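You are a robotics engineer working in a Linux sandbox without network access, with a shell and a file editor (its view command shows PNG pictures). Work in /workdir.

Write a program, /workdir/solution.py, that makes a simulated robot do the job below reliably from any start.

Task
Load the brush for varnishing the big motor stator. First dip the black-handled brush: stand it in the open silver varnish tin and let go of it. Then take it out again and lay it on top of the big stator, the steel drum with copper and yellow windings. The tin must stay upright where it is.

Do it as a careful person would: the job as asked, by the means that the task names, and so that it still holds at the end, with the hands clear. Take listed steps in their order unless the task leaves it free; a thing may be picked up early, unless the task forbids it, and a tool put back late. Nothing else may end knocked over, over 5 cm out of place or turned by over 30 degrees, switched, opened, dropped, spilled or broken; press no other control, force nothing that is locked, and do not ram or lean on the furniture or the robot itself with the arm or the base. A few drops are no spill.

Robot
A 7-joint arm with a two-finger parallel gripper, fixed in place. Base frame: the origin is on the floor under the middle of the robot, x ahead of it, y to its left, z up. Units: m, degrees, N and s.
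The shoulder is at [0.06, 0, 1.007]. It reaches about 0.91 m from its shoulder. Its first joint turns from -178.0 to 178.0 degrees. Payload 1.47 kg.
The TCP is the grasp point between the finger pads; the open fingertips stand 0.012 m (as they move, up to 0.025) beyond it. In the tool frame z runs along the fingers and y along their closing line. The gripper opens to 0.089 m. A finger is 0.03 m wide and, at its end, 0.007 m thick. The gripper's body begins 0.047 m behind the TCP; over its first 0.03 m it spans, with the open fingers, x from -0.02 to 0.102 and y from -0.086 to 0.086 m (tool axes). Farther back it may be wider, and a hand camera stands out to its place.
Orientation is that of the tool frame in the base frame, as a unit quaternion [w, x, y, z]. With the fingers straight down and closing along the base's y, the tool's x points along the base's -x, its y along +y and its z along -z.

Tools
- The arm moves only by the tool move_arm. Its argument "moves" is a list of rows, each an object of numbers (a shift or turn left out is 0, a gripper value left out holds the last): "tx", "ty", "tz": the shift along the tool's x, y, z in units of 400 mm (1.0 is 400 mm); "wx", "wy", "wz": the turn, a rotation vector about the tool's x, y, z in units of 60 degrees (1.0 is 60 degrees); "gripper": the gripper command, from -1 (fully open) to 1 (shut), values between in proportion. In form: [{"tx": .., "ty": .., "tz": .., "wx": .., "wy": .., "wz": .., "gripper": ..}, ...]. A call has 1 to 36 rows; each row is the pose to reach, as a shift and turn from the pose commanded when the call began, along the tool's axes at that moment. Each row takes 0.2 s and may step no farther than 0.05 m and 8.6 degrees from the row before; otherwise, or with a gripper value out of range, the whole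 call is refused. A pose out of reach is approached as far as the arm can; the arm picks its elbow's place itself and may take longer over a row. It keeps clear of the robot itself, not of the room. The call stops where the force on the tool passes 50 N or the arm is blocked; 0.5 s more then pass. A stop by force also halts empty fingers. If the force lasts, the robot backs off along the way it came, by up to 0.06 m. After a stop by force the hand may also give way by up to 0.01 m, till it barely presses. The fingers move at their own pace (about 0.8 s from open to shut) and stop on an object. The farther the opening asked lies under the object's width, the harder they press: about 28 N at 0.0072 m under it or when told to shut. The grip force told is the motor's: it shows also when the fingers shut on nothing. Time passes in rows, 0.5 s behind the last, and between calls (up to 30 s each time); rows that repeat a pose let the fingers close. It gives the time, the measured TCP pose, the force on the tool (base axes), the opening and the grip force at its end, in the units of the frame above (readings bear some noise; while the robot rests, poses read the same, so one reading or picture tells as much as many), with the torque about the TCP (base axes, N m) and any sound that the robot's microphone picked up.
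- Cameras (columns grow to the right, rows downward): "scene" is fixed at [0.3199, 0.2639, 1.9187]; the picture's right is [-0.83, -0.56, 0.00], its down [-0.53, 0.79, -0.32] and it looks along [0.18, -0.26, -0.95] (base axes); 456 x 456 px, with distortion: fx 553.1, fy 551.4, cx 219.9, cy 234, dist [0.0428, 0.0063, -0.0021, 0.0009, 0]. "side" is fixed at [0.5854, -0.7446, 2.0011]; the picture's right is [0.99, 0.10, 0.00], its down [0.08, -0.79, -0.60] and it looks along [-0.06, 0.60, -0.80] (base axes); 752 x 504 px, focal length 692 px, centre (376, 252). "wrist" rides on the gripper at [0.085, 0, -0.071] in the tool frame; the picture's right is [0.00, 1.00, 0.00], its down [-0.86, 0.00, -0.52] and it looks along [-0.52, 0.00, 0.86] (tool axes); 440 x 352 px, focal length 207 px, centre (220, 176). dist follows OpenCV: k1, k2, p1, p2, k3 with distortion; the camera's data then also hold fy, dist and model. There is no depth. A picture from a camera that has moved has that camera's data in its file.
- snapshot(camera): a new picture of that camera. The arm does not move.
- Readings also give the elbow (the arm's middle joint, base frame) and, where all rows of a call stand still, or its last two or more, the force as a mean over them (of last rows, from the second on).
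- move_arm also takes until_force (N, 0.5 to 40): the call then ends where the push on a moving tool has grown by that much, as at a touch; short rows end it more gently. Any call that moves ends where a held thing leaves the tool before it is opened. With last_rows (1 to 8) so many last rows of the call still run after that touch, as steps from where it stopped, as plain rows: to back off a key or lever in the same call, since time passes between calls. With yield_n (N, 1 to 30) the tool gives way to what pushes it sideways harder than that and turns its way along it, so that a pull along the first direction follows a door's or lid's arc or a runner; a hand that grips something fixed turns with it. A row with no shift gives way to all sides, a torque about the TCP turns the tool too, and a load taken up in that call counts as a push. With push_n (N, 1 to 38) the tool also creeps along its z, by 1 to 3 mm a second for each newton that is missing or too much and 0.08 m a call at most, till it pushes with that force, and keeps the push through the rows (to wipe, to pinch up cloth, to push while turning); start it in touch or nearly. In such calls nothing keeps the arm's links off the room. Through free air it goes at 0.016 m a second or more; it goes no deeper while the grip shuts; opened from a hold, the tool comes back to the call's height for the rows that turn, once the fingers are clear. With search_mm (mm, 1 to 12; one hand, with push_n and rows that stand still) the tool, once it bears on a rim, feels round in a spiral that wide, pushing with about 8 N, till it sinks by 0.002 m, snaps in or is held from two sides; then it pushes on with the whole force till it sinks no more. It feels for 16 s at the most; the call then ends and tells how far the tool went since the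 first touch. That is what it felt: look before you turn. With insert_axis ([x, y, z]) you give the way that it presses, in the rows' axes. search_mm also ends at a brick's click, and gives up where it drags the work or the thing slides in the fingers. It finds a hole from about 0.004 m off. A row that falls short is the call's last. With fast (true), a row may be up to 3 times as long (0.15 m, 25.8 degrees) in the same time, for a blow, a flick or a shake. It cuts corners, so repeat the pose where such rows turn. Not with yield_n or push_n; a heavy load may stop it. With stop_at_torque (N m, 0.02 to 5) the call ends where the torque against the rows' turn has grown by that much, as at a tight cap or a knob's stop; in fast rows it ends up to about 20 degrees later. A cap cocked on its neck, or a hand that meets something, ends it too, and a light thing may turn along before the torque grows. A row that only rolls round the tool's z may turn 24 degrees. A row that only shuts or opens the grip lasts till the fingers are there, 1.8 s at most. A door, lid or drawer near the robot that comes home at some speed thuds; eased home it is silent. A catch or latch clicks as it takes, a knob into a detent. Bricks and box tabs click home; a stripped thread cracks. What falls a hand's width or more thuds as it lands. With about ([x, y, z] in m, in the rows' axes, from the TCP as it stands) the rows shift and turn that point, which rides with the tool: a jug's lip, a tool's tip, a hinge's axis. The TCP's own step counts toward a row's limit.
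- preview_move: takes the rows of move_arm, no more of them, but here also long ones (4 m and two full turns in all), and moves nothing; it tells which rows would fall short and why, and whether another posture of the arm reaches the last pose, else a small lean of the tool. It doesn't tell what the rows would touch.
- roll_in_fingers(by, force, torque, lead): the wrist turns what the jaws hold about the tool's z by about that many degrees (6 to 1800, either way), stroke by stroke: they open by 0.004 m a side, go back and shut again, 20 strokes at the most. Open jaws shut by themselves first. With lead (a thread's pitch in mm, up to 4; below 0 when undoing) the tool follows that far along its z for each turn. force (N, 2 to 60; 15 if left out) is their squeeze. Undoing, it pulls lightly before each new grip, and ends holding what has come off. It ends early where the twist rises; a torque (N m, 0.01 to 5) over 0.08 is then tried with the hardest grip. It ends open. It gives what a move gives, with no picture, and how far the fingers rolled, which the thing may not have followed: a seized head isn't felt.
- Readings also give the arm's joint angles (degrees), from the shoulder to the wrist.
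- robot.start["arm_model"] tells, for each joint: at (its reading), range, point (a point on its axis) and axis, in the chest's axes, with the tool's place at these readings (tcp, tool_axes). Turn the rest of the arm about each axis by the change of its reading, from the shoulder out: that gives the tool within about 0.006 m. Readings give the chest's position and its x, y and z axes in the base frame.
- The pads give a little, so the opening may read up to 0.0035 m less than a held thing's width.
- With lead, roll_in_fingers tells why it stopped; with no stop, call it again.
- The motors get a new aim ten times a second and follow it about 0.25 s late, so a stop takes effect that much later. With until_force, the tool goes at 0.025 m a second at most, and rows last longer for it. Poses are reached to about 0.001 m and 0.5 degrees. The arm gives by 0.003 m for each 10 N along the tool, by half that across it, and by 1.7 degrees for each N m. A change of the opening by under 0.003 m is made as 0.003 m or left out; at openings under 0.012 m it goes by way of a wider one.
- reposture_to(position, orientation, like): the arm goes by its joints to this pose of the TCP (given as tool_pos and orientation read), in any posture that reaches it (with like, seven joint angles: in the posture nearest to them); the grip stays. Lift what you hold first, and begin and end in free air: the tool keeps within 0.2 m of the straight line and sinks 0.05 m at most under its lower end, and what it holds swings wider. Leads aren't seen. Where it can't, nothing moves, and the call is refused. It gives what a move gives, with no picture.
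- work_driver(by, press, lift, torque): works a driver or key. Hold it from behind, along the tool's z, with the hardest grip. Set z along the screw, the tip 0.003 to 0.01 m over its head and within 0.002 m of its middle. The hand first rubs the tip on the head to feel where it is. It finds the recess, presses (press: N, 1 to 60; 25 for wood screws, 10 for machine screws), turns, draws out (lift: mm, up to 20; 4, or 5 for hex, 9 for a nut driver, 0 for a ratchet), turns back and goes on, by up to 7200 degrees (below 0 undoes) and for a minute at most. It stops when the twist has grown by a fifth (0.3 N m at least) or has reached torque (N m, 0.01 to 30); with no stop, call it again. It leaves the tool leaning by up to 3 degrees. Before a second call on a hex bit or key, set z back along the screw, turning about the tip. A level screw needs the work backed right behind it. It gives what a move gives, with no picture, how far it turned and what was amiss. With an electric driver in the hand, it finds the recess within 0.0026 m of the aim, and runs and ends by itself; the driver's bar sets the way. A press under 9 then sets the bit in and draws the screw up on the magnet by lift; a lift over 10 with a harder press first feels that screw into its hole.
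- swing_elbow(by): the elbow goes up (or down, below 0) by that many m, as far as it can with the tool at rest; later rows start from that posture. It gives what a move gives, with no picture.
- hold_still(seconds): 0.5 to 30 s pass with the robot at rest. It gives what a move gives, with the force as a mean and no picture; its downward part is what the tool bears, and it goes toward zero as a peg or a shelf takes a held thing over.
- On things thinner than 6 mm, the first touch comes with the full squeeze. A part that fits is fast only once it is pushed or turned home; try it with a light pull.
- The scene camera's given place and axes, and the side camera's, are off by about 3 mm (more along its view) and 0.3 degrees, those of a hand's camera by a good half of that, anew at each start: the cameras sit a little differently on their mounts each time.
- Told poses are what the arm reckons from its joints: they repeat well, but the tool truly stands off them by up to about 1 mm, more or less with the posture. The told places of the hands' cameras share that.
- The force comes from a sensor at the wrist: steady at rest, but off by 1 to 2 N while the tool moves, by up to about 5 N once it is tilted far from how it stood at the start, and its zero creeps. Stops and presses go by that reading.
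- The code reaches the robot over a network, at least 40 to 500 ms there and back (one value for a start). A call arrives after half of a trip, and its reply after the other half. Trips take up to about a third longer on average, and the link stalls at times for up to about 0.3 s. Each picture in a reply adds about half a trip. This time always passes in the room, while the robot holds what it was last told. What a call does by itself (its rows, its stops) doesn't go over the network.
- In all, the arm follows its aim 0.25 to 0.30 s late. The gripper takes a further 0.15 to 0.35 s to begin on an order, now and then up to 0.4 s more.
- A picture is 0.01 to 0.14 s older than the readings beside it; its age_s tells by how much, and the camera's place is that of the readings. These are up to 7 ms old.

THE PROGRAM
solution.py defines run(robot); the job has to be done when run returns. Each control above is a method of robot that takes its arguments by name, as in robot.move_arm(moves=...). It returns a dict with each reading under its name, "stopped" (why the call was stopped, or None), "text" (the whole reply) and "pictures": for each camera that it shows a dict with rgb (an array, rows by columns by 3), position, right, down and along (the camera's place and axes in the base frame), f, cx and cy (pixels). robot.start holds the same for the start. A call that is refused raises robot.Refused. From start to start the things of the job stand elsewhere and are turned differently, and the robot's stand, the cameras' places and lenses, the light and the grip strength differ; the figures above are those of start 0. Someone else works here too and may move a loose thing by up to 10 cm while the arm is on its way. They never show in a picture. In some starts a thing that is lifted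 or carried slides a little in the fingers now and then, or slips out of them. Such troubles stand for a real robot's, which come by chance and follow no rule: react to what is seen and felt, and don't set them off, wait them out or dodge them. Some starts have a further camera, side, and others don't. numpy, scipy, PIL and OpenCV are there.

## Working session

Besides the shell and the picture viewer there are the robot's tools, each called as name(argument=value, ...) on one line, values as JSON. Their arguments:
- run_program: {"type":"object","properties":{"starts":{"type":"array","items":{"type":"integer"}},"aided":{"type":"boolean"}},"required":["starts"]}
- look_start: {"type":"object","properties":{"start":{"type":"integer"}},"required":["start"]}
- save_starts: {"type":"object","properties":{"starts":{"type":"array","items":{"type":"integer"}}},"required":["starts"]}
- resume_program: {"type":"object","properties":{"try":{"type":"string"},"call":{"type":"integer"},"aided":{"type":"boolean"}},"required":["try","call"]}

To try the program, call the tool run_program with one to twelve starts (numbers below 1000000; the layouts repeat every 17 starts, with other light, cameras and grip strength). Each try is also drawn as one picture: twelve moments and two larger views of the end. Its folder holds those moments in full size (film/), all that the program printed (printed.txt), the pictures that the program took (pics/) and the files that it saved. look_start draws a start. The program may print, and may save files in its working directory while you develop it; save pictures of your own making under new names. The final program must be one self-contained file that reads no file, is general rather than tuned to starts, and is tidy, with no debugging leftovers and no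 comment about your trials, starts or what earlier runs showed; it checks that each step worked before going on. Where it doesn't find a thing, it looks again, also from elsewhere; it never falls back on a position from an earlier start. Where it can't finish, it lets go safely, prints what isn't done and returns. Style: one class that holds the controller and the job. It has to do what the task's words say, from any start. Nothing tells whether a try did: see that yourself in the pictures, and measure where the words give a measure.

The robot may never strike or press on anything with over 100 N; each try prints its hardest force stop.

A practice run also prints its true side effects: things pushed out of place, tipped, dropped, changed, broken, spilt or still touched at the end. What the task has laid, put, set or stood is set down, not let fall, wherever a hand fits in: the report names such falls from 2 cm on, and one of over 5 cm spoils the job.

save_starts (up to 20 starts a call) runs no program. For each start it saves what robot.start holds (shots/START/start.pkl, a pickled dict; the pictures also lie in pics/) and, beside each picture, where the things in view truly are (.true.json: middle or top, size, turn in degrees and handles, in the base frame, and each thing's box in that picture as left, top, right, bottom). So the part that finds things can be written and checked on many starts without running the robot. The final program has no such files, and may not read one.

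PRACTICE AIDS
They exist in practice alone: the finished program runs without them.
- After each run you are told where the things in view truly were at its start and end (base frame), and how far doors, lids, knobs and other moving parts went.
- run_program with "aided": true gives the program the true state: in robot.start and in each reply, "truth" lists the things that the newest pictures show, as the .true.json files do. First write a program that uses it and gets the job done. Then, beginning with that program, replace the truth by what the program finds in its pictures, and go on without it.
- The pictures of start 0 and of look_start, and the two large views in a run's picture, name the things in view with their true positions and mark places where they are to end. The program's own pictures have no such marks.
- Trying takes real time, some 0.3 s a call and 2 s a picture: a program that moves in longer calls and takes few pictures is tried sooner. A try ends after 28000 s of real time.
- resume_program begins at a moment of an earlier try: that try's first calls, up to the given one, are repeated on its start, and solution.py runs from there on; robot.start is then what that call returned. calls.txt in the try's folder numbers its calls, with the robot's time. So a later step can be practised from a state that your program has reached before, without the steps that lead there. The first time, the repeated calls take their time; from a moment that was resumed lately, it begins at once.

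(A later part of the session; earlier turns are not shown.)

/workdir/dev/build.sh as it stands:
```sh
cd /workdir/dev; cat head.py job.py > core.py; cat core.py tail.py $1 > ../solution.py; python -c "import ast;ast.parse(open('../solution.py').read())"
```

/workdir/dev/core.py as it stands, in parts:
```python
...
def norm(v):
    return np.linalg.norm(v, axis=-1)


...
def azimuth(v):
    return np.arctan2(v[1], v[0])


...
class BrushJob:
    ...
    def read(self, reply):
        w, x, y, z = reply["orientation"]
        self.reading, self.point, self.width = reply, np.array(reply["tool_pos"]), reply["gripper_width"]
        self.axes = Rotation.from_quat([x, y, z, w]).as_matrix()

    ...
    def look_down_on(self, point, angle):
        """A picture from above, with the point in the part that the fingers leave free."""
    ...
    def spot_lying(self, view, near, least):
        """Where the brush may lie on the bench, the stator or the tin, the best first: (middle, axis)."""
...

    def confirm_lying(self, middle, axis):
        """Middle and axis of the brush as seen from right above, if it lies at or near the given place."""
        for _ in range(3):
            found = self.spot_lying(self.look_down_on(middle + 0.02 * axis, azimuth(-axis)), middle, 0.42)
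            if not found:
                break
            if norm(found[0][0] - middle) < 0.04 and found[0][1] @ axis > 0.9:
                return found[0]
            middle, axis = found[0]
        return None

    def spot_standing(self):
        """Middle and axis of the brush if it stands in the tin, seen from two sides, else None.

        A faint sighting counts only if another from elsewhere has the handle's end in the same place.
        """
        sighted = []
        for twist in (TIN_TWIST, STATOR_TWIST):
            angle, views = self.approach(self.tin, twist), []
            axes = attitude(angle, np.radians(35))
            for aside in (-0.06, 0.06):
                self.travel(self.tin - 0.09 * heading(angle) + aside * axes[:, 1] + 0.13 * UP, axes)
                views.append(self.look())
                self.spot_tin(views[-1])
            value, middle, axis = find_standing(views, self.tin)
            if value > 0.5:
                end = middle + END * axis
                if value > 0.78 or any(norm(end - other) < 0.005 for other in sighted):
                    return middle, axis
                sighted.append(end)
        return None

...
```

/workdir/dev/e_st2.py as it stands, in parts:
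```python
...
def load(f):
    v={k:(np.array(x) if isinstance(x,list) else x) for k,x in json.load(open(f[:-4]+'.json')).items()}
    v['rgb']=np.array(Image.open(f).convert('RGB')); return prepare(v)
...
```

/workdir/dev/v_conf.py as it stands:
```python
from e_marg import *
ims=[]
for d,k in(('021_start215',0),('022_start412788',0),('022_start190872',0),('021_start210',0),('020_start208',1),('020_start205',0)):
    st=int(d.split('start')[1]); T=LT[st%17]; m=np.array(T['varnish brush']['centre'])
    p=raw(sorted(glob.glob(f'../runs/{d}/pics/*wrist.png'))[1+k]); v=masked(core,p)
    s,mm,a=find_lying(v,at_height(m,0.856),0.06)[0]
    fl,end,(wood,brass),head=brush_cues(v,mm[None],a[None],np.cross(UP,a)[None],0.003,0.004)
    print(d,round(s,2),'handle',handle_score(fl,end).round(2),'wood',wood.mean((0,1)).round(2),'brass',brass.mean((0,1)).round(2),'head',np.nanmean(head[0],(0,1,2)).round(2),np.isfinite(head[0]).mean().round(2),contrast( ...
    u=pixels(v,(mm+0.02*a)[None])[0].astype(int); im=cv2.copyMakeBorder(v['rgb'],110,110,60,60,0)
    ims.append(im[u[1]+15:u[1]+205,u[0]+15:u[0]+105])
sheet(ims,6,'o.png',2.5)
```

run_program(starts=[7006,7007,7011,7012,7013,7014,7016,7018,7019,7020,7008,7015])

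```text
start 7006: the program ran to its end; ended at 109 s after 71 calls; force stops 0; side effects: none; picture: runs/030_start7006/film.png
truly, at the start (base frame, m): varnish brush middle [0.606, -0.252, 0.856], turned 47.0 degrees; large motor stator middle [0.528, 0.044, 0.944], turned -38.0 degrees; varnish tin middle [0.284, 0.163, 0.915], turned 128.0 degrees; cardboard sheet middle [0.55, 0.066, 0.852], turned -52.0 degrees
truly, at the end (base frame, m): varnish brush middle [0.527, 0.043, 1.04], turned 56.0 degrees; large motor stator middle [0.528, 0.044, 0.944], turned -38.0 degrees; varnish brush bristles middle [0.58, 0.121, 1.041], turned to 0.0 degrees (shut -40.0, open 40.0); cardboard sheet middle [0.55, 0.066, 0.852], turned -52.0 degrees; blue wire offcut middle [0.676, -0.058, 0.855], turned -169.0 degrees; blue wire offcut middle [0.66, -0.084, 0.853], turned 175.0 degrees; varnish tin middle [0.284, 0.163, 0.915], turned 128.0 degrees; blue wire offcut middle [0.668, -0.11, 0.851], turned 137.0 degrees; small red pliers handle middle [0.776, -0.064, 0.855], turned to 0.0 degrees (shut 0.0, open 32.0); steel pin punch middle [0.746, 0.238, 0.855], turned 38.0 degrees; small red pliers middle [0.79, -0.055, 0.855], turned 101.0 degrees; wooden stirring stick middle [0.795, 0.192, 0.854], turned 28.0 degrees; spliced lead middle [0.657, 0.333, 0.853], turned -33.0 degrees; tangled copper wad middle [0.895, 0.063, 0.899], turned -84.0 degrees
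truly, parts that move: varnish brush bristles turns from -40 (shut) to 40 (open) degrees: 0.2 at the start, -1.4 to 0.3 on the way, 0 at the end; small red pliers handle turns from 0 (shut) to 32 (open) degrees: 0 at the start, 0 to 0 on the way, 0 at the end; combination pliers handle turns from 0 (shut) to 32 (open) degrees: -0 at the start, -0 to -0 on the way, -0 at the end; small steel pliers handle turns from 0 (shut) to 32 (open) degrees: -0 at the start, -0 to -0 on the way, -0 at the end; lighter button slides from 0 (shut) to 4 (open) mm: -0 at the start, -0 to -0 on the way, -0 at the end; diagonal pliers handle turns from 0 (shut) to 32 (open) degrees: 0 at the start, 0 to 0 on the way, 0 at the end
Done: the brush was stood in the tin and now lies on the stator.

start 7007: the program ran to its end; ended at 123 s after 67 calls; force stops 0; side effects: none; picture: runs/030_start7007/film.png
truly, at the start (base frame, m): varnish brush middle [0.651, -0.192, 0.856], turned 119.0 degrees; large motor stator middle [0.634, 0.079, 0.944], turned -38.0 degrees; varnish tin middle [0.332, 0.167, 0.915], turned 98.0 degrees; wire lacing hook middle [0.341, 0.351, 0.855], turned -149.0 degrees; fibre slot drift middle [0.39, 0.405, 0.853], turned 2.0 degrees; small screwdriver middle [0.277, 0.362, 0.86], turned -133.0 degrees; wooden tamping stick middle [0.27, 0.4, 0.861], turned -127.0 degrees; gas lighter middle [0.241, 0.428, 0.855], turned -133.0 degrees; lacing twine roll middle [0.318, 0.558, 0.877], turned -71.0 degrees
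truly, at the end (base frame, m): varnish brush middle [0.631, 0.079, 1.04], turned 57.0 degrees; varnish tin top [0.332, 0.167, 0.854], turned 98.0 degrees; large motor stator middle [0.634, 0.08, 0.944], turned -38.0 degrees; varnish brush bristles middle [0.682, 0.157, 1.04], turned to 0.2 degrees (shut -40.0, open 40.0); cardboard sheet middle [0.656, 0.102, 0.852], turned -52.0 degrees; blue wire offcut middle [0.782, -0.023, 0.855], turned -169.0 degrees; blue wire offcut middle [0.766, -0.049, 0.853], turned 174.0 degrees; blue wire offcut middle [0.774, -0.075, 0.851], turned 137.0 degrees; varnish tin middle [0.332, 0.167, 0.915], turned 98.0 degrees; small red pliers handle middle [0.882, -0.029, 0.855], turned to 0.0 degrees (shut 0.0, open 32.0); steel pin punch middle [0.852, 0.273, 0.855], turned 38.0 degrees; small red pliers middle [0.896, -0.019, 0.855], turned 101.0 degrees; wooden stirring stick middle [0.901, 0.227, 0.854], turned 28.0 degrees; spliced lead middle [0.764, 0.368, 0.853], turned -33.0 degrees
truly, parts that move: varnish brush bristles turns from -40 (shut) to 40 (open) degrees: 0.2 at the start, -2 to 0.3 on the way, 0.2 at the end; small red pliers handle turns from 0 (shut) to 32 (open) degrees: 0 at the start, 0 to 0 on the way, 0 at the end; combination pliers handle turns from 0 (shut) to 32 (open) degrees: -0 at the start, -0 to -0 on the way, -0 at the end; small steel pliers handle turns from 0 (shut) to 32 (open) degrees: -0 at the start, -0 to -0 on the way, -0 at the end; diagonal pliers handle turns from 0 (shut) to 32 (open) degrees: 0 at the start, 0 to 0 on the way, 0 at the end; lighter button slides from 0 (shut) to 4 (open) mm: -0 at the start, -0 to -0 on the way, -0 at the end
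Done: the brush was stood in the tin and now lies on the stator.

start 7011: the program ran to its end; ended at 102 s after 72 calls; force stops 0; side effects: none; picture: runs/030_start7011/film.png
truly, at the start (base frame, m): varnish brush middle [0.679, -0.18, 0.856], turned 35.0 degrees; large motor stator middle [0.634, 0.079, 0.944], turned -38.0 degrees; varnish tin middle [0.433, 0.255, 0.915], turned -61.0 degrees; cardboard sheet middle [0.656, 0.102, 0.852], turned -52.0 degrees
truly, at the end (base frame, m): varnish brush middle [0.633, 0.08, 1.04], turned 57.0 degrees; large motor stator middle [0.634, 0.079, 0.944], turned -38.0 degrees; varnish brush bristles middle [0.684, 0.159, 1.041], turned to -0.2 degrees (shut -40.0, open 40.0); cardboard sheet middle [0.656, 0.102, 0.852], turned -52.0 degrees; varnish tin middle [0.433, 0.255, 0.915], turned -61.0 degrees; blue wire offcut middle [0.782, -0.023, 0.855], turned -169.0 degrees; blue wire offcut middle [0.766, -0.049, 0.853], turned 175.0 degrees; blue wire offcut middle [0.774, -0.075, 0.851], turned 137.0 degrees; small red pliers handle middle [0.882, -0.029, 0.855], turned to 0.0 degrees (shut 0.0, open 32.0); steel pin punch middle [0.852, 0.273, 0.855], turned 38.0 degrees; small red pliers middle [0.896, -0.019, 0.855], turned 101.0 degrees; wooden stirring stick middle [0.901, 0.227, 0.854], turned 28.0 degrees; spliced lead middle [0.764, 0.368, 0.853], turned -33.0 degrees
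truly, parts that move: varnish brush bristles turns from -40 (shut) to 40 (open) degrees: 0.2 at the start, -1.3 to 0.3 on the way, -0.2 at the end; small red pliers handle turns from 0 (shut) to 32 (open) degrees: 0 at the start, 0 to 0 on the way, 0 at the end; combination pliers handle turns from 0 (shut) to 32 (open) degrees: -0 at the start, -0 to -0 on the way, -0 at the end; lighter button slides from 0 (shut) to 4 (open) mm: -0 at the start, -0 to -0 on the way, -0 at the end; diagonal pliers handle turns from 0 (shut) to 32 (open) degrees: 0 at the start, 0 to 0 on the way, 0 at the end
Done: the brush was stood in the tin and now lies on the stator.

start 7012: the program ran to its end; ended at 94 s after 66 calls; force stops 0; side effects: none; picture: runs/030_start7012/film.png
truly, at the start (base frame, m): varnish brush middle [0.689, -0.227, 0.856], turned 47.0 degrees; varnish tin top [0.421, 0.241, 0.854], turned -23.0 degrees; large motor stator middle [0.599, 0.044, 0.944], turned -38.0 degrees
truly, at the end (base frame, m): varnish brush middle [0.597, 0.043, 1.04], turned 53.0 degrees; large motor stator middle [0.599, 0.044, 0.944], turned -38.0 degrees; varnish brush bristles middle [0.653, 0.118, 1.04], turned to 0.2 degrees (shut -40.0, open 40.0); cardboard sheet middle [0.621, 0.066, 0.852], turned -52.0 degrees; blue wire offcut middle [0.747, -0.059, 0.855], turned -169.0 degrees; blue wire offcut middle [0.731, -0.085, 0.853], turned 175.0 degrees; varnish tin middle [0.421, 0.241, 0.915], turned -23.0 degrees; blue wire offcut middle [0.739, -0.111, 0.851], turned 137.0 degrees; small red pliers handle middle [0.847, -0.064, 0.855], turned to 0.0 degrees (shut 0.0, open 32.0); steel pin punch middle [0.816, 0.237, 0.855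], turned 38.0 degrees; small red pliers middle [0.86, -0.055, 0.855], turned 101.0 degrees; wooden stirring stick middle [0.865, 0.192, 0.854], turned 28.0 degrees; spliced lead middle [0.728, 0.332, 0.853], turned -33.0 degrees; tangled copper wad middle [0.966, 0.062, 0.899], turned -84.0 degrees
truly, parts that move: varnish brush bristles turns from -40 (shut) to 40 (open) degrees: 0.2 at the start, -1.3 to 0.3 on the way, 0.2 at the end; combination pliers handle turns from 0 (shut) to 32 (open) degrees: -0 at the start, -0 to -0 on the way, -0 at the end; small red pliers handle turns from 0 (shut) to 32 (open) degrees: 0 at the start, 0 to 0 on the way, 0 at the end; small steel pliers handle turns from 0 (shut) to 32 (open) degrees: -0 at the start, -0 to -0 on the way, -0 at the end; lighter button slides from 0 (shut) to 4 (open) mm: -0 at the start, -0 to -0 on the way, -0 at the end; diagonal pliers handle turns from 0 (shut) to 32 (open) degrees: 0 at the start, 0 to 0 on the way, 0 at the end
Done: the brush was stood in the tin and now lies on the stator.

start 7013: the program ran to its end; ended at 110 s after 67 calls; force stops 0; side effects: none; picture: runs/030_start7013/film.png
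truly, at the start (base frame, m): varnish brush middle [0.54, -0.075, 0.856], turned 108.0 degrees; large motor stator middle [0.599, 0.115, 0.944], turned -38.0 degrees; varnish tin middle [0.327, 0.221, 0.915], turned 66.0 degrees; wire lacing hook middle [0.305, 0.386, 0.855], turned -149.0 degrees; fibre slot drift middle [0.355, 0.44, 0.853], turned 2.0 degrees; varnish brush bristles middle [0.512, 0.014, 0.857], turned to -0.3 degrees (shut -40.0, open 40.0); small screwdriver middle [0.242, 0.397, 0.86], turned -133.0 degrees; cardboard sheet middle [0.621, 0.137, 0.852], turned -52.0 degrees; wooden tamping stick middle [0.235, 0.435, 0.861], turned -127.0 degrees
truly, at the end (base frame, m): varnish brush middle [0.6, 0.113, 1.04], turned 58.0 degrees; large motor stator middle [0.599, 0.115, 0.944], turned -38.0 degrees; varnish brush bristles middle [0.649, 0.192, 1.04], turned to -0.1 degrees (shut -40.0, open 40.0); cardboard sheet middle [0.621, 0.137, 0.852], turned -52.0 degrees; blue wire offcut middle [0.747, 0.012, 0.855], turned -169.0 degrees; blue wire offcut middle [0.731, -0.013, 0.853], turned 174.0 degrees; blue wire offcut middle [0.739, -0.04, 0.851], turned 137.0 degrees; varnish tin middle [0.327, 0.221, 0.915], turned 66.0 degrees; small red pliers handle middle [0.847, 0.007, 0.855], turned to 0.0 degrees (shut 0.0, open 32.0); steel pin punch middle [0.816, 0.308, 0.855], turned 38.0 degrees; small red pliers middle [0.86, 0.016, 0.855], turned 101.0 degrees; wooden stirring stick middle [0.865, 0.263, 0.854], turned 28.0 degrees; spliced lead middle [0.728, 0.403, 0.853], turned -33.0 degrees
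truly, parts that move: varnish brush bristles turns from -40 (shut) to 40 (open) degrees: -0.3 at the start, -0.4 to 0.2 on the way, -0.1 at the end; small red pliers handle turns from 0 (shut) to 32 (open) degrees: 0 at the start, 0 to 0 on the way, 0 at the end; combination pliers handle turns from 0 (shut) to 32 (open) degrees: -0 at the start, -0 to -0 on the way, -0 at the end; diagonal pliers handle turns from 0 (shut) to 32 (open) degrees: 0 at the start, 0 to 0 on the way, 0 at the end; lighter button slides from 0 (shut) to 4 (open) mm: -0 at the start, -0 to -0 on the way, -0 at the end
Done: the brush was stood in the tin and now lies on the stator.

start 7014: the program ran to its end; ended at 119 s after 72 calls; force stops 0; side effects: none; picture: runs/030_start7014/film.png
truly, at the start (base frame, m): varnish brush middle [0.555, -0.247, 0.856], turned -35.0 degrees; large motor stator middle [0.528, 0.044, 0.944], turned -38.0 degrees; varnish brush bristles middle [0.632, -0.3, 0.856], turned to 0.2 degrees (shut -40.0, open 40.0)
truly, at the end (base frame, m): varnish brush middle [0.532, 0.041, 1.04], turned 53.0 degrees; large motor stator middle [0.528, 0.044, 0.944], turned -38.0 degrees; varnish brush bristles middle [0.588, 0.116, 1.041], turned to -0.0 degrees (shut -40.0, open 40.0); cardboard sheet middle [0.55, 0.066, 0.852], turned -52.0 degrees; blue wire offcut middle [0.676, -0.058, 0.855], turned -169.0 degrees; blue wire offcut middle [0.66, -0.084, 0.853], turned 175.0 degrees; blue wire offcut middle [0.668, -0.11, 0.851], turned 137.0 degrees; varnish tin middle [0.357, 0.279, 0.915], turned -55.0 degrees; small red pliers handle middle [0.776, -0.064, 0.855], turned to 0.0 degrees (shut 0.0, open 32.0); steel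 pin punch middle [0.746, 0.238, 0.855], turned 38.0 degrees; small red pliers middle [0.79, -0.055, 0.855], turned 101.0 degrees; wooden stirring stick middle [0.795, 0.192, 0.854], turned 28.0 degrees; spliced lead middle [0.657, 0.333, 0.853], turned -33.0 degrees; tangled copper wad middle [0.895, 0.063, 0.899], turned -84.0 degrees
truly, parts that move: varnish brush bristles turns from -40 (shut) to 40 (open) degrees: 0.2 at the start, -0.2 to 0.3 on the way, -0 at the end; combination pliers handle turns from 0 (shut) to 32 (open) degrees: -0 at the start, -0 to -0 on the way, -0 at the end; small red pliers handle turns from 0 (shut) to 32 (open) degrees: 0 at the start, 0 to 0 on the way, 0 at the end; small steel pliers handle turns from 0 (shut) to 32 (open) degrees: -0 at the start, -0 to -0 on the way, -0 at the end; lighter button slides from 0 (shut) to 4 (open) mm: -0 at the start, -0 to -0 on the way, -0 at the end; diagonal pliers handle turns from 0 (shut) to 32 (open) degrees: 0 at the start, 0 to 0 on the way, 0 at the end
Done: the brush was stood in the tin and now lies on the stator.

start 7016: the program ran to its end; ended at 112 s after 63 calls; force stops 0; side effects: none; picture: runs/030_start7016/film.png
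truly, at the start (base frame, m): varnish brush middle [0.268, -0.56, 0.856], turned 82.0 degrees; large motor stator middle [0.454, -0.443, 0.944], turned -84.0 degrees; varnish brush bristles middle [0.281, -0.467, 0.856], turned to 0.2 degrees (shut -40.0, open 40.0); varnish tin middle [0.506, -0.182, 0.915], turned -7.0 degrees
truly, at the end (base frame, m): varnish brush middle [0.453, -0.444, 1.04], turned 2.0 degrees; large motor stator middle [0.454, -0.443, 0.944], turned -84.0 degrees; varnish brush bristles middle [0.547, -0.441, 1.04], turned to 0.1 degrees (shut -40.0, open 40.0); cardboard sheet middle [0.485, -0.442, 0.852], turned -97.0 degrees; varnish tin middle [0.506, -0.182, 0.915], turned -7.0 degrees; blue wire offcut middle [0.487, -0.62, 0.855], turned 146.0 degrees; blue wire offcut middle [0.457, -0.626, 0.853], turned 129.0 degrees; blue wire offcut middle [0.444, -0.651, 0.851], turned 92.0 degrees; small red pliers handle middle [0.553, -0.694, 0.855], turned to 0.0 degrees (shut 0.0, open 32.0); steel pin punch middle [0.745, -0.46, 0.855], turned -7.0 degrees; small red pliers middle [0.569, -0.697, 0.855], turned 56.0 degrees; wooden stirring stick middle [0.747, -0.527, 0.854], turned -17.0 degrees; spliced lead middle [0.75, -0.33, 0.853], turned -78.0 degrees
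truly, parts that move: varnish brush bristles turns from -40 (shut) to 40 (open) degrees: 0.2 at the start, -1.5 to 0.3 on the way, 0.1 at the end; combination pliers handle turns from 0 (shut) to 32 (open) degrees: -0 at the start, -0 to -0 on the way, -0 at the end; small red pliers handle turns from 0 (shut) to 32 (open) degrees: 0 at the start, 0 to 0 on the way, 0 at the end; lighter button slides from 0 (shut) to 4 (open) mm: -0 at the start, -0 to -0 on the way, -0 at the end; diagonal pliers handle turns from 0 (shut) to 32 (open) degrees: 0 at the start, 0 to 0 on the way, 0 at the end
Done: the brush was stood in the tin and now lies on the stator.

start 7018: the program ran to its end; ended at 100 s after 67 calls; force stops 0; side effects: none; picture: runs/030_start7018/film.png
truly, at the start (base frame, m): varnish brush middle [0.519, -0.216, 0.856], turned -50.0 degrees; large motor stator middle [0.564, 0.009, 0.944], turned -38.0 degrees; varnish tin middle [0.388, 0.221, 0.915], turned 128.0 degrees
truly, at the end (base frame, m): varnish brush middle [0.562, 0.009, 1.04], turned 51.0 degrees; large motor stator middle [0.564, 0.009, 0.944], turned -38.0 degrees; varnish brush bristles middle [0.621, 0.082, 1.04], turned to 0.1 degrees (shut -40.0, open 40.0); cardboard sheet middle [0.585, 0.031, 0.852], turned -52.0 degrees; blue wire offcut middle [0.712, -0.094, 0.855], turned -169.0 degrees; blue wire offcut middle [0.695, -0.12, 0.853], turned 174.0 degrees; varnish tin middle [0.388, 0.221, 0.915], turned 128.0 degrees; blue wire offcut middle [0.703, -0.146, 0.851], turned 137.0 degrees; small red pliers handle middle [0.811, -0.099, 0.855], turned to 0.0 degrees (shut 0.0, open 32.0); steel pin punch middle [0.781, 0.202, 0.855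], turned 38.0 degrees; small red pliers middle [0.825, -0.09, 0.855], turned 101.0 degrees; wooden stirring stick middle [0.83, 0.157, 0.854], turned 28.0 degrees; spliced lead middle [0.693, 0.297, 0.853], turned -33.0 degrees; tangled copper wad middle [0.93, 0.027, 0.899], turned -84.0 degrees
truly, parts that move: varnish brush bristles turns from -40 (shut) to 40 (open) degrees: 0.2 at the start, -1 to 0.3 on the way, 0.1 at the end; small red pliers handle turns from 0 (shut) to 32 (open) degrees: 0 at the start, 0 to 0 on the way, 0 at the end; combination pliers handle turns from 0 (shut) to 32 (open) degrees: -0 at the start, -0 to -0 on the way, -0 at the end; lighter button slides from 0 (shut) to 4 (open) mm: -0 at the start, -0 to -0 on the way, -0 at the end; diagonal pliers handle turns from 0 (shut) to 32 (open) degrees: 0 at the start, 0 to 0 on the way, 0 at the end
Done: the brush was stood in the tin and now lies on the stator.

start 7019: the program ran to its end; ended at 128 s after 71 calls; force stops 0; side effects: none; picture: runs/030_start7019/film.png
truly, at the start (base frame, m): varnish brush middle [0.611, -0.296, 0.856], turned 127.0 degrees; large motor stator middle [0.599, -0.027, 0.944], turned -38.0 degrees; wire lacing hook middle [0.305, 0.245, 0.855], turned -149.0 degrees; wooden tamping stick middle [0.235, 0.294, 0.861], turned -127.0 degrees; small screwdriver middle [0.242, 0.256, 0.86], turned -133.0 degrees; varnish tin middle [0.495, 0.276, 0.915], turned -44.0 degrees; fibre slot drift middle [0.355, 0.298, 0.853], turned 2.0 degrees; lighter button middle [0.185, 0.29, 0.855], slid to -0.0 (shut 0.0, open 0.004); gas lighter middle [0.206, 0.321, 0.855], turned -133.0 degrees; diagonal pliers middle [0.082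, 0.336, 0.857], turned 61.0 degrees
truly, at the end (base frame, m): varnish brush middle [0.602, -0.031, 1.04], turned 44.0 degrees; large motor stator middle [0.599, -0.027, 0.944], turned -38.0 degrees; varnish brush bristles middle [0.67, 0.034, 1.041], turned to -0.1 degrees (shut -40.0, open 40.0); cardboard sheet middle [0.621, -0.004, 0.852], turned -52.0 degrees; blue wire offcut middle [0.747, -0.129, 0.855], turned -169.0 degrees; blue wire offcut middle [0.731, -0.155, 0.853], turned 174.0 degrees; blue wire offcut middle [0.739, -0.181, 0.851], turned 137.0 degrees; small red pliers handle middle [0.847, -0.135, 0.855], turned to 0.0 degrees (shut 0.0, open 32.0); varnish tin middle [0.495, 0.276, 0.915], turned -44.0 degrees; steel pin punch middle [0.816, 0.167, 0.855], turned 38.0 degrees; small red pliers middle [0.86, -0.125, 0.855], turned 101.0 degrees; wooden stirring stick middle [0.865, 0.121, 0.854], turned 28.0 degrees; spliced lead middle [0.728, 0.262, 0.853], turned -33.0 degrees; tangled copper wad middle [0.966, -0.008, 0.899], turned -84.0 degrees
truly, parts that move: lighter button slides from 0 (shut) to 4 (open) mm: -0 at the start, -0 to -0 on the way, -0 at the end; varnish brush bristles turns from -40 (shut) to 40 (open) degrees: 0.2 at the start, -0.5 to 0.3 on the way, -0.1 at the end; small red pliers handle turns from 0 (shut) to 32 (open) degrees: 0 at the start, 0 to 0 on the way, 0 at the end; combination pliers handle turns from 0 (shut) to 32 (open) degrees: -0 at the start, -0 to -0 on the way, -0 at the end; small steel pliers handle turns from 0 (shut) to 32 (open) degrees: -0 at the start, -0 to -0 on the way, -0 at the end
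Done: the brush was stood in the tin and now lies on the stator.

start 7020: the program ran to its end; ended at 112 s after 71 calls; force stops 0; side effects: none; picture: runs/030_start7020/film.png
truly, at the start (base frame, m): varnish brush middle [0.659, -0.211, 0.856], turned 39.0 degrees; large motor stator middle [0.599, 0.044, 0.944], turned -38.0 degrees; varnish tin middle [0.366, 0.183, 0.915], turned 103.0 degrees; wire lacing hook middle [0.305, 0.315, 0.855], turned -149.0 degrees; fibre slot drift middle [0.355, 0.369, 0.853], turned 2.0 degrees; small screwdriver middle [0.242, 0.327, 0.86], turned -133.0 degrees; wooden tamping stick middle [0.235, 0.365, 0.861], turned -127.0 degrees; lighter button middle [0.185, 0.361, 0.855], slid to -0.0 (shut 0.0, open 0.004); gas lighter middle [0.206, 0.392, 0.855], turned -133.0 degrees
truly, at the end (base frame, m): varnish brush middle [0.603, 0.046, 1.04], turned 55.0 degrees; large motor stator middle [0.599, 0.044, 0.944], turned -38.0 degrees; varnish brush bristles middle [0.657, 0.123, 1.041], turned to -0.1 degrees (shut -40.0, open 40.0); cardboard sheet middle [0.621, 0.066, 0.852], turned -52.0 degrees; blue wire offcut middle [0.747, -0.058, 0.855], turned -169.0 degrees; blue wire offcut middle [0.731, -0.084, 0.853], turned 175.0 degrees; blue wire offcut middle [0.739, -0.11, 0.851], turned 137.0 degrees; varnish tin middle [0.366, 0.183, 0.915], turned 103.0 degrees; small red pliers handle middle [0.847, -0.064, 0.855], turned to 0.0 degrees (shut 0.0, open 32.0); steel pin punch middle [0.816, 0.238, 0.855], turned 38.0 degrees; small red pliers middle [0.86, -0.055, 0.855], turned 101.0 degrees; wooden stirring stick middle [0.865, 0.192, 0.854], turned 28.0 degrees; spliced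 lead middle [0.728, 0.333, 0.853], turned -33.0 degrees; tangled copper wad middle [0.966, 0.063, 0.899], turned -84.0 degrees
truly, parts that move: lighter button slides from 0 (shut) to 4 (open) mm: -0 at the start, -0 to -0 on the way, -0 at the end; varnish brush bristles turns from -40 (shut) to 40 (open) degrees: 0.2 at the start, -1.1 to 0.3 on the way, -0.1 at the end; small red pliers handle turns from 0 (shut) to 32 (open) degrees: 0 at the start, 0 to 0 on the way, 0 at the end; combination pliers handle turns from 0 (shut) to 32 (open) degrees: -0 at the start, -0 to -0 on the way, -0 at the end; small steel pliers handle turns from 0 (shut) to 32 (open) degrees: -0 at the start, -0 to -0 on the way, -0 at the end; diagonal pliers handle turns from 0 (shut) to 32 (open) degrees: 0 at the start, 0 to 0 on the way, 0 at the end
Done: the brush was stood in the tin and now lies on the stator.

start 7008: the program ran to its end; ended at 108 s after 67 calls; force stops 0; side effects: none; picture: runs/030_start7008/film.png
truly, at the start (base frame, m): varnish brush middle [0.678, 0.319, 0.856], turned -176.0 degrees; varnish tin top [0.171, 0.337, 0.854], turned 91.0 degrees; large motor stator middle [0.442, 0.504, 0.944], turned 7.0 degrees; varnish tin middle [0.171, 0.337, 0.915], turned 91.0 degrees
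truly, at the end (base frame, m): varnish brush middle [0.442, 0.499, 1.04], turned 102.0 degrees; large motor stator middle [0.443, 0.505, 0.944], turned 7.0 degrees; varnish brush bristles middle [0.423, 0.591, 1.04], turned to 0.2 degrees (shut -40.0, open 40.0); cardboard sheet middle [0.442, 0.536, 0.852], turned -7.0 degrees; blue wire offcut middle [0.62, 0.537, 0.855], turned -124.0 degrees; blue wire offcut middle [0.626, 0.507, 0.853], turned -141.0 degrees; blue wire offcut middle [0.651, 0.494, 0.851], turned -178.0 degrees; varnish tin middle [0.171, 0.337, 0.915], turned 91.0 degrees; small red pliers handle middle [0.694, 0.603, 0.855], turned to 0.0 degrees (shut 0.0, open 32.0); steel pin punch middle [0.46, 0.795, 0.855], turned 83.0 degrees; small red pliers middle [0.697, 0.62, 0.855], turned 146.0 degrees; spliced lead middle [0.33, 0.8, 0.853], turned 12.0 degrees; wooden stirring stick middle [0.526, 0.797, 0.854], turned 73.0 degrees
truly, parts that move: varnish brush bristles turns from -40 (shut) to 40 (open) degrees: 0.2 at the start, 0.2 to 5.7 on the way, 0.2 at the end; combination pliers handle turns from 0 (shut) to 32 (open) degrees: -0 at the start, -0 to -0 on the way, -0 at the end; small red pliers handle turns from 0 (shut) to 32 (open) degrees: 0 at the start, 0 to 0 on the way, 0 at the end; small steel pliers handle turns from 0 (shut) to 32 (open) degrees: -0 at the start, -0 to -0 on the way, -0 at the end; diagonal pliers handle turns from 0 (shut) to 32 (open) degrees: 0 at the start, 0 to 0 on the way, 0 at the end; lighter button slides from 0 (shut) to 4 (open) mm: -0 at the start, -0 to -0 on the way, -0 at the end
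Done: the brush was stood in the tin and now lies on the stator.

start 7015: the program ran to its end; ended at 98 s after 68 calls; force stops 0; side effects: none; picture: runs/030_start7015/film.png
truly, at the start (base frame, m): varnish brush middle [0.699, -0.23, 0.856], turned -74.0 degrees; large motor stator middle [0.634, 0.079, 0.944], turned -38.0 degrees; varnish tin middle [0.368, 0.192, 0.915], turned 135.0 degrees; wire lacing hook middle [0.341, 0.351, 0.855], turned -149.0 degrees
truly, at the end (base frame, m): varnish brush middle [0.632, 0.079, 1.04], turned 56.0 degrees; large motor stator middle [0.634, 0.079, 0.944], turned -38.0 degrees; varnish brush bristles middle [0.684, 0.157, 1.04], turned to 0.2 degrees (shut -40.0, open 40.0); cardboard sheet middle [0.656, 0.102, 0.852], turned -52.0 degrees; blue wire offcut middle [0.782, -0.023, 0.855], turned -169.0 degrees; blue wire offcut middle [0.766, -0.049, 0.853], turned 174.0 degrees; varnish tin middle [0.368, 0.192, 0.915], turned 135.0 degrees; blue wire offcut middle [0.774, -0.075, 0.851], turned 137.0 degrees; small red pliers handle middle [0.882, -0.029, 0.855], turned to 0.0 degrees (shut 0.0, open 32.0); steel pin punch middle [0.852, 0.273, 0.855], turned 38.0 degrees; small red pliers middle [0.896, -0.019, 0.855], turned 101.0 degrees; wooden stirring stick middle [0.901, 0.227, 0.854], turned 28.0 degrees; spliced lead middle [0.764, 0.368, 0.853], turned -33.0 degrees
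truly, parts that move: varnish brush bristles turns from -40 (shut) to 40 (open) degrees: 0.2 at the start, -0.8 to 0.3 on the way, 0.2 at the end; small red pliers handle turns from 0 (shut) to 32 (open) degrees: 0 at the start, 0 to 0 on the way, 0 at the end; combination pliers handle turns from 0 (shut) to 32 (open) degrees: -0 at the start, -0 to -0 on the way, -0 at the end; small steel pliers handle turns from 0 (shut) to 32 (open) degrees: -0 at the start, -0 to -0 on the way, -0 at the end; lighter button slides from 0 (shut) to 4 (open) mm: -0 at the start, -0 to -0 on the way, -0 at the end; diagonal pliers handle turns from 0 (shut) to 32 (open) degrees: 0 at the start, 0 to 0 on the way, 0 at the end
Done: the brush was stood in the tin and now lies on the stator.
```

```bash
cd /workdir/dev; cp ../solution.py core_v4.py; sed -i "s/^for d,k in(.*/for d,k in(('029_start487',0),('029_start402',0),('029_start487',1),('030_start7015',0),('030_start7008',1)):/; s/sheet(ims,6,'o.png',2.5)/sheet(ims,5,'o.png',1.6)/" v_conf.py; python v_conf.py; python - <<'E'
import pickle
O=pickle.load(open('shots_eval.pkl','rb'))
import numpy as np
for L in (11,13,6,14): print(L,np.sort([o[4]['brush'][0] for o in O if o[1]=='scene' and o[0]%17==L]).round(2))
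E
```

```text
029_start487 0.43 handle [0.95] wood [ 5.22 -0.02 -0.  ] brass [ 5.45  0.06 -0.02] head [ 5.47 -0.02 -0.03] 1.0 0.73
029_start402 0.47 handle [0.95] wood [4.87 0.01 0.01] brass [ 5.3   0.08 -0.01] head [ 5.29  0.11 -0.02] 1.0 0.93
029_start487 0.71 handle [0.95] wood [ 5.16 -0.03 -0.01] brass [5.35 0.34 0.07] head [5.3  0.12 0.05] 1.0 0.81
030_start7015 0.65 handle [0.97] wood [4.77 0.03 0.01] brass [5.31 0.22 0.05] head [5.19 0.26 0.06] 1.0 0.79
030_start7008 0.7 handle [0.95] wood [4.41 0.01 0.01] brass [5.03 0.33 0.11] head [4.81 0.23 0.1 ] 0.88 0.6
11 [0.4  0.44 0.51 0.53 0.58 0.59 0.6  0.65 0.68]
13 [0.47 0.49 0.51 0.51 0.59 0.63 0.63 0.64 0.65 0.67]
6 [0.44 0.5  0.52 0.58 0.65 0.68 0.74 0.79]
14 [0.53 0.59 0.59 0.6  0.61 0.66 0.66 0.74 0.76]
```

View /workdir/dev/o.png

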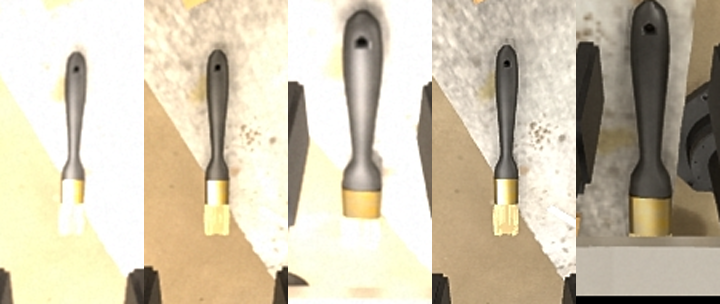

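```bash
cd /workdir/dev; python - <<'E'
s=open('job.py').read()
a=s.index('    def confirm_lying'); b=s.index('    def spot_standing')
s=s[:a]+'''    def confirm_lying(self, middle, axis):
        """Middle and axis of the brush as seen from right above, if it lies at or near the given place.

        The ferrule may glare toward one end of the brush, so a vain look is repeated from the other.
        """
        for facing in (-1, 1):
            for _ in range(3):
                found = self.spot_lying(self.look_down_on(middle + 0.02 * axis, azimuth(facing * axis)), middle, 0.42)
                if not found:
                    break
                if norm(found[0][0] - middle) < 0.04 and found[0][1] @ axis > 0.9:
                    return found[0]
                middle, axis = found[0]
        return None

'''+s[b:]
open('job.py','w').write(s)
E
cat > inj4.py <<'E'

def setup(spy,job):
    orig=job.spot_lying; st=dict(done=False)
    def spot(view,near,least):
        r=orig(view,near,least)
        if least==0.42 and not st['done']: st['done']=True; spy.log.append('PRINT <blind>'); return []
        return r
    job.spot_lying=spot
E
bash build.sh inj4.py; awk 'length>120' core.py
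```

```text
(no output)
```

run_program(starts=[487,402,472], aided=true)

```text
start 487: the program ran to its end; ended at 119 s after 75 calls; force stops 0; side effects: none; picture: runs/031_start487/film.png
truly, at the start (base frame, m): varnish brush middle [0.699, -0.23, 0.856], turned -74.0 degrees; large motor stator middle [0.634, 0.079, 0.944], turned -38.0 degrees; varnish tin middle [0.368, 0.192, 0.915], turned 135.0 degrees; wire lacing hook middle [0.341, 0.351, 0.855], turned -149.0 degrees; wooden tamping stick middle [0.27, 0.4, 0.861], turned -127.0 degrees; small screwdriver middle [0.277, 0.362, 0.86], turned -133.0 degrees; lighter button middle [0.22, 0.396, 0.855], slid to -0.0 (shut 0.0, open 0.004); fibre slot drift middle [0.39, 0.405, 0.853], turned 2.0 degrees; gas lighter middle [0.241, 0.428, 0.855], turned -133.0 degrees
truly, at the end (base frame, m): varnish brush middle [0.634, 0.076, 1.04], turned 58.0 degrees; large motor stator middle [0.634, 0.079, 0.944], turned -38.0 degrees; varnish brush bristles middle [0.684, 0.156, 1.04], turned to 0.2 degrees (shut -40.0, open 40.0); cardboard sheet middle [0.656, 0.102, 0.852], turned -52.0 degrees; blue wire offcut middle [0.782, -0.023, 0.855], turned -169.0 degrees; blue wire offcut middle [0.766, -0.049, 0.853], turned 174.0 degrees; blue wire offcut middle [0.774, -0.075, 0.851], turned 137.0 degrees; varnish tin middle [0.368, 0.192, 0.915], turned 135.0 degrees; small red pliers handle middle [0.882, -0.029, 0.855], turned to 0.0 degrees (shut 0.0, open 32.0); steel pin punch middle [0.852, 0.273, 0.855], turned 38.0 degrees; small red pliers middle [0.896, -0.019, 0.855], turned 101.0 degrees; wooden stirring stick middle [0.901, 0.227, 0.854], turned 28.0 degrees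; spliced lead middle [0.764, 0.368, 0.853], turned -33.0 degrees
truly, parts that move: lighter button slides from 0 (shut) to 4 (open) mm: -0 at the start, -0 to -0 on the way, -0 at the end; small red pliers handle turns from 0 (shut) to 32 (open) degrees: 0 at the start, 0 to 0 on the way, 0 at the end; varnish brush bristles turns from -40 (shut) to 40 (open) degrees: 0.2 at the start, -1.3 to 0.3 on the way, 0.2 at the end; combination pliers handle turns from 0 (shut) to 32 (open) degrees: -0 at the start, -0 to -0 on the way, -0 at the end; small steel pliers handle turns from 0 (shut) to 32 (open) degrees: -0 at the start, -0 to -0 on the way, -0 at the end; diagonal pliers handle turns from 0 (shut) to 32 (open) degrees: 0 at the start, 0 to 0 on the way, 0 at the end

start 402: the program ran to its end; ended at 128 s after 77 calls; force stops 0; side effects: none; picture: runs/031_start402/film.png
truly, at the start (base frame, m): varnish brush middle [0.699, -0.23, 0.856], turned -74.0 degrees; large motor stator middle [0.634, 0.079, 0.944], turned -38.0 degrees; varnish tin middle [0.368, 0.192, 0.915], turned 135.0 degrees
truly, at the end (base frame, m): varnish brush middle [0.631, 0.077, 1.04], turned 59.0 degrees; large motor stator middle [0.634, 0.079, 0.944], turned -38.0 degrees; varnish brush bristles middle [0.679, 0.158, 1.04], turned to 0.2 degrees (shut -40.0, open 40.0); cardboard sheet middle [0.656, 0.102, 0.852], turned -52.0 degrees; blue wire offcut middle [0.782, -0.023, 0.855], turned -169.0 degrees; blue wire offcut middle [0.766, -0.049, 0.853], turned 174.0 degrees; varnish tin middle [0.368, 0.192, 0.915], turned 135.0 degrees; blue wire offcut middle [0.774, -0.075, 0.851], turned 137.0 degrees; small red pliers handle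 middle [0.882, -0.029, 0.855], turned to 0.0 degrees (shut 0.0, open 32.0); steel pin punch middle [0.852, 0.273, 0.855], turned 38.0 degrees; small red pliers middle [0.896, -0.019, 0.855], turned 101.0 degrees; wooden stirring stick middle [0.901, 0.227, 0.854], turned 28.0 degrees; spliced lead middle [0.764, 0.368, 0.853], turned -33.0 degrees
truly, parts that move: varnish brush bristles turns from -40 (shut) to 40 (open) degrees: 0.2 at the start, -1.3 to 0.3 on the way, 0.2 at the end; combination pliers handle turns from 0 (shut) to 32 (open) degrees: -0 at the start, -0 to -0 on the way, -0 at the end; small red pliers handle turns from 0 (shut) to 32 (open) degrees: 0 at the start, 0 to 0 on the way, 0 at the end; small steel pliers handle turns from 0 (shut) to 32 (open) degrees: -0 at the start, -0 to -0 on the way, -0 at the end; diagonal pliers handle turns from 0 (shut) to 32 (open) degrees: 0 at the start, 0 to 0 on the way, 0 at the end; lighter button slides from 0 (shut) to 4 (open) mm: -0 at the start, -0 to -0 on the way, -0 at the end

start 472: the program ran to its end; ended at 115 s after 75 calls; force stops 0; side effects: none; picture: runs/031_start472/film.png
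truly, at the start (base frame, m): varnish brush middle [0.507, -0.13, 0.856], turned -52.0 degrees; large motor stator middle [0.599, 0.044, 0.944], turned -38.0 degrees; varnish tin middle [0.351, 0.162, 0.915], turned -134.0 degrees
truly, at the end (base frame, m): varnish brush middle [0.602, 0.044, 1.04], turned 55.0 degrees; large motor stator middle [0.599, 0.044, 0.944], turned -38.0 degrees; varnish brush bristles middle [0.656, 0.121, 1.041], turned to -0.1 degrees (shut -40.0, open 40.0); cardboard sheet middle [0.621, 0.066, 0.852], turned -52.0 degrees; blue wire offcut middle [0.747, -0.058, 0.855], turned -169.0 degrees; blue wire offcut middle [0.731, -0.084, 0.853], turned 174.0 degrees; blue wire offcut middle [0.739, -0.11, 0.851], turned 137.0 degrees; varnish tin middle [0.351, 0.162, 0.915], turned -134.0 degrees; small red pliers handle middle [0.847, -0.064, 0.855], turned to 0.0 degrees (shut 0.0, open 32.0); steel pin punch middle [0.816, 0.238, 0.855], turned 38.0 degrees; small red pliers middle [0.86, -0.055, 0.855], turned 101.0 degrees; wooden stirring stick middle [0.865, 0.192, 0.854], turned 28.0 degrees; spliced lead middle [0.728, 0.333, 0.853], turned -33.0 degrees; tangled copper wad middle [0.966, 0.063, 0.899], turned -84.0 degrees
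truly, parts that move: varnish brush bristles turns from -40 (shut) to 40 (open) degrees: 0.2 at the start, -0.4 to 0.3 on the way, -0.1 at the end; small red pliers handle turns from 0 (shut) to 32 (open) degrees: 0 at the start, 0 to 0 on the way, 0 at the end; combination pliers handle turns from 0 (shut) to 32 (open) degrees: -0 at the start, -0 to -0 on the way, -0 at the end; lighter button slides from 0 (shut) to 4 (open) mm: -0 at the start, -0 to -0 on the way, -0 at the end; diagonal pliers handle turns from 0 (shut) to 32 (open) degrees: 0 at the start, 0 to 0 on the way, 0 at the end
```

```bash
cd /workdir/dev; python ls.py 031; for d in ../runs/031*; do grep "find_lying: 0.[4-9]" $d/log.txt | cut -c7-52 | tr '\n' '|'; echo; done
```

```text
031_start402 t127.5 ez1.19 <blind>; hold[-53   1  19]; hold[-57   1  14]; Done
031_start472 t114.8 ez1.25 <blind>; hold[-49   0  19]; hold[-60   1  13]; Done
031_start487 t118.3 ez1.2 <blind>; hold[-55   1  18]; hold[-56   0  15]; Done
find_lying: 0.52 [ 0.698 -0.22   0.856] -74 ; |find_lying: 0.53 [ 0.697 -0.227  0.856] -75 ; |find_lying: 0.86 [ 0.699 -0.23   0.856] -74 ; |find_lying: 0.79 [ 0.698 -0.229  0.856] -74 ; |find_lying: 0.93 [0.63  0.076 1.04 ] 59 ; 0.33|
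find_lying: 0.66 [ 0.502 -0.126  0.856] -53 ; |find_lying: 0.42 [ 0.517 -0.051  1.04 ] -53 ; |find_lying: 0.66 [ 0.505 -0.129  0.856] -53 ; |find_lying: 0.79 [ 0.507 -0.13   0.856] -53 ; |find_lying: 0.69 [ 0.507 -0.132  0.856] -52 ; |find_lying: 0.91 [0.603 0.043 1.04 ] 55 ; 0.48|
find_lying: 0.45 [ 0.69  -0.222  0.856] -74 ; |find_lying: 0.44 [ 0.698 -0.228  0.856] -74 ; |find_lying: 0.73 [ 0.699 -0.228  0.856] -75 ; |find_lying: 0.70 [ 0.698 -0.226  0.856] -74 ; |find_lying: 0.93 [0.635 0.076 1.04 ] 58 ; 0.36|
```

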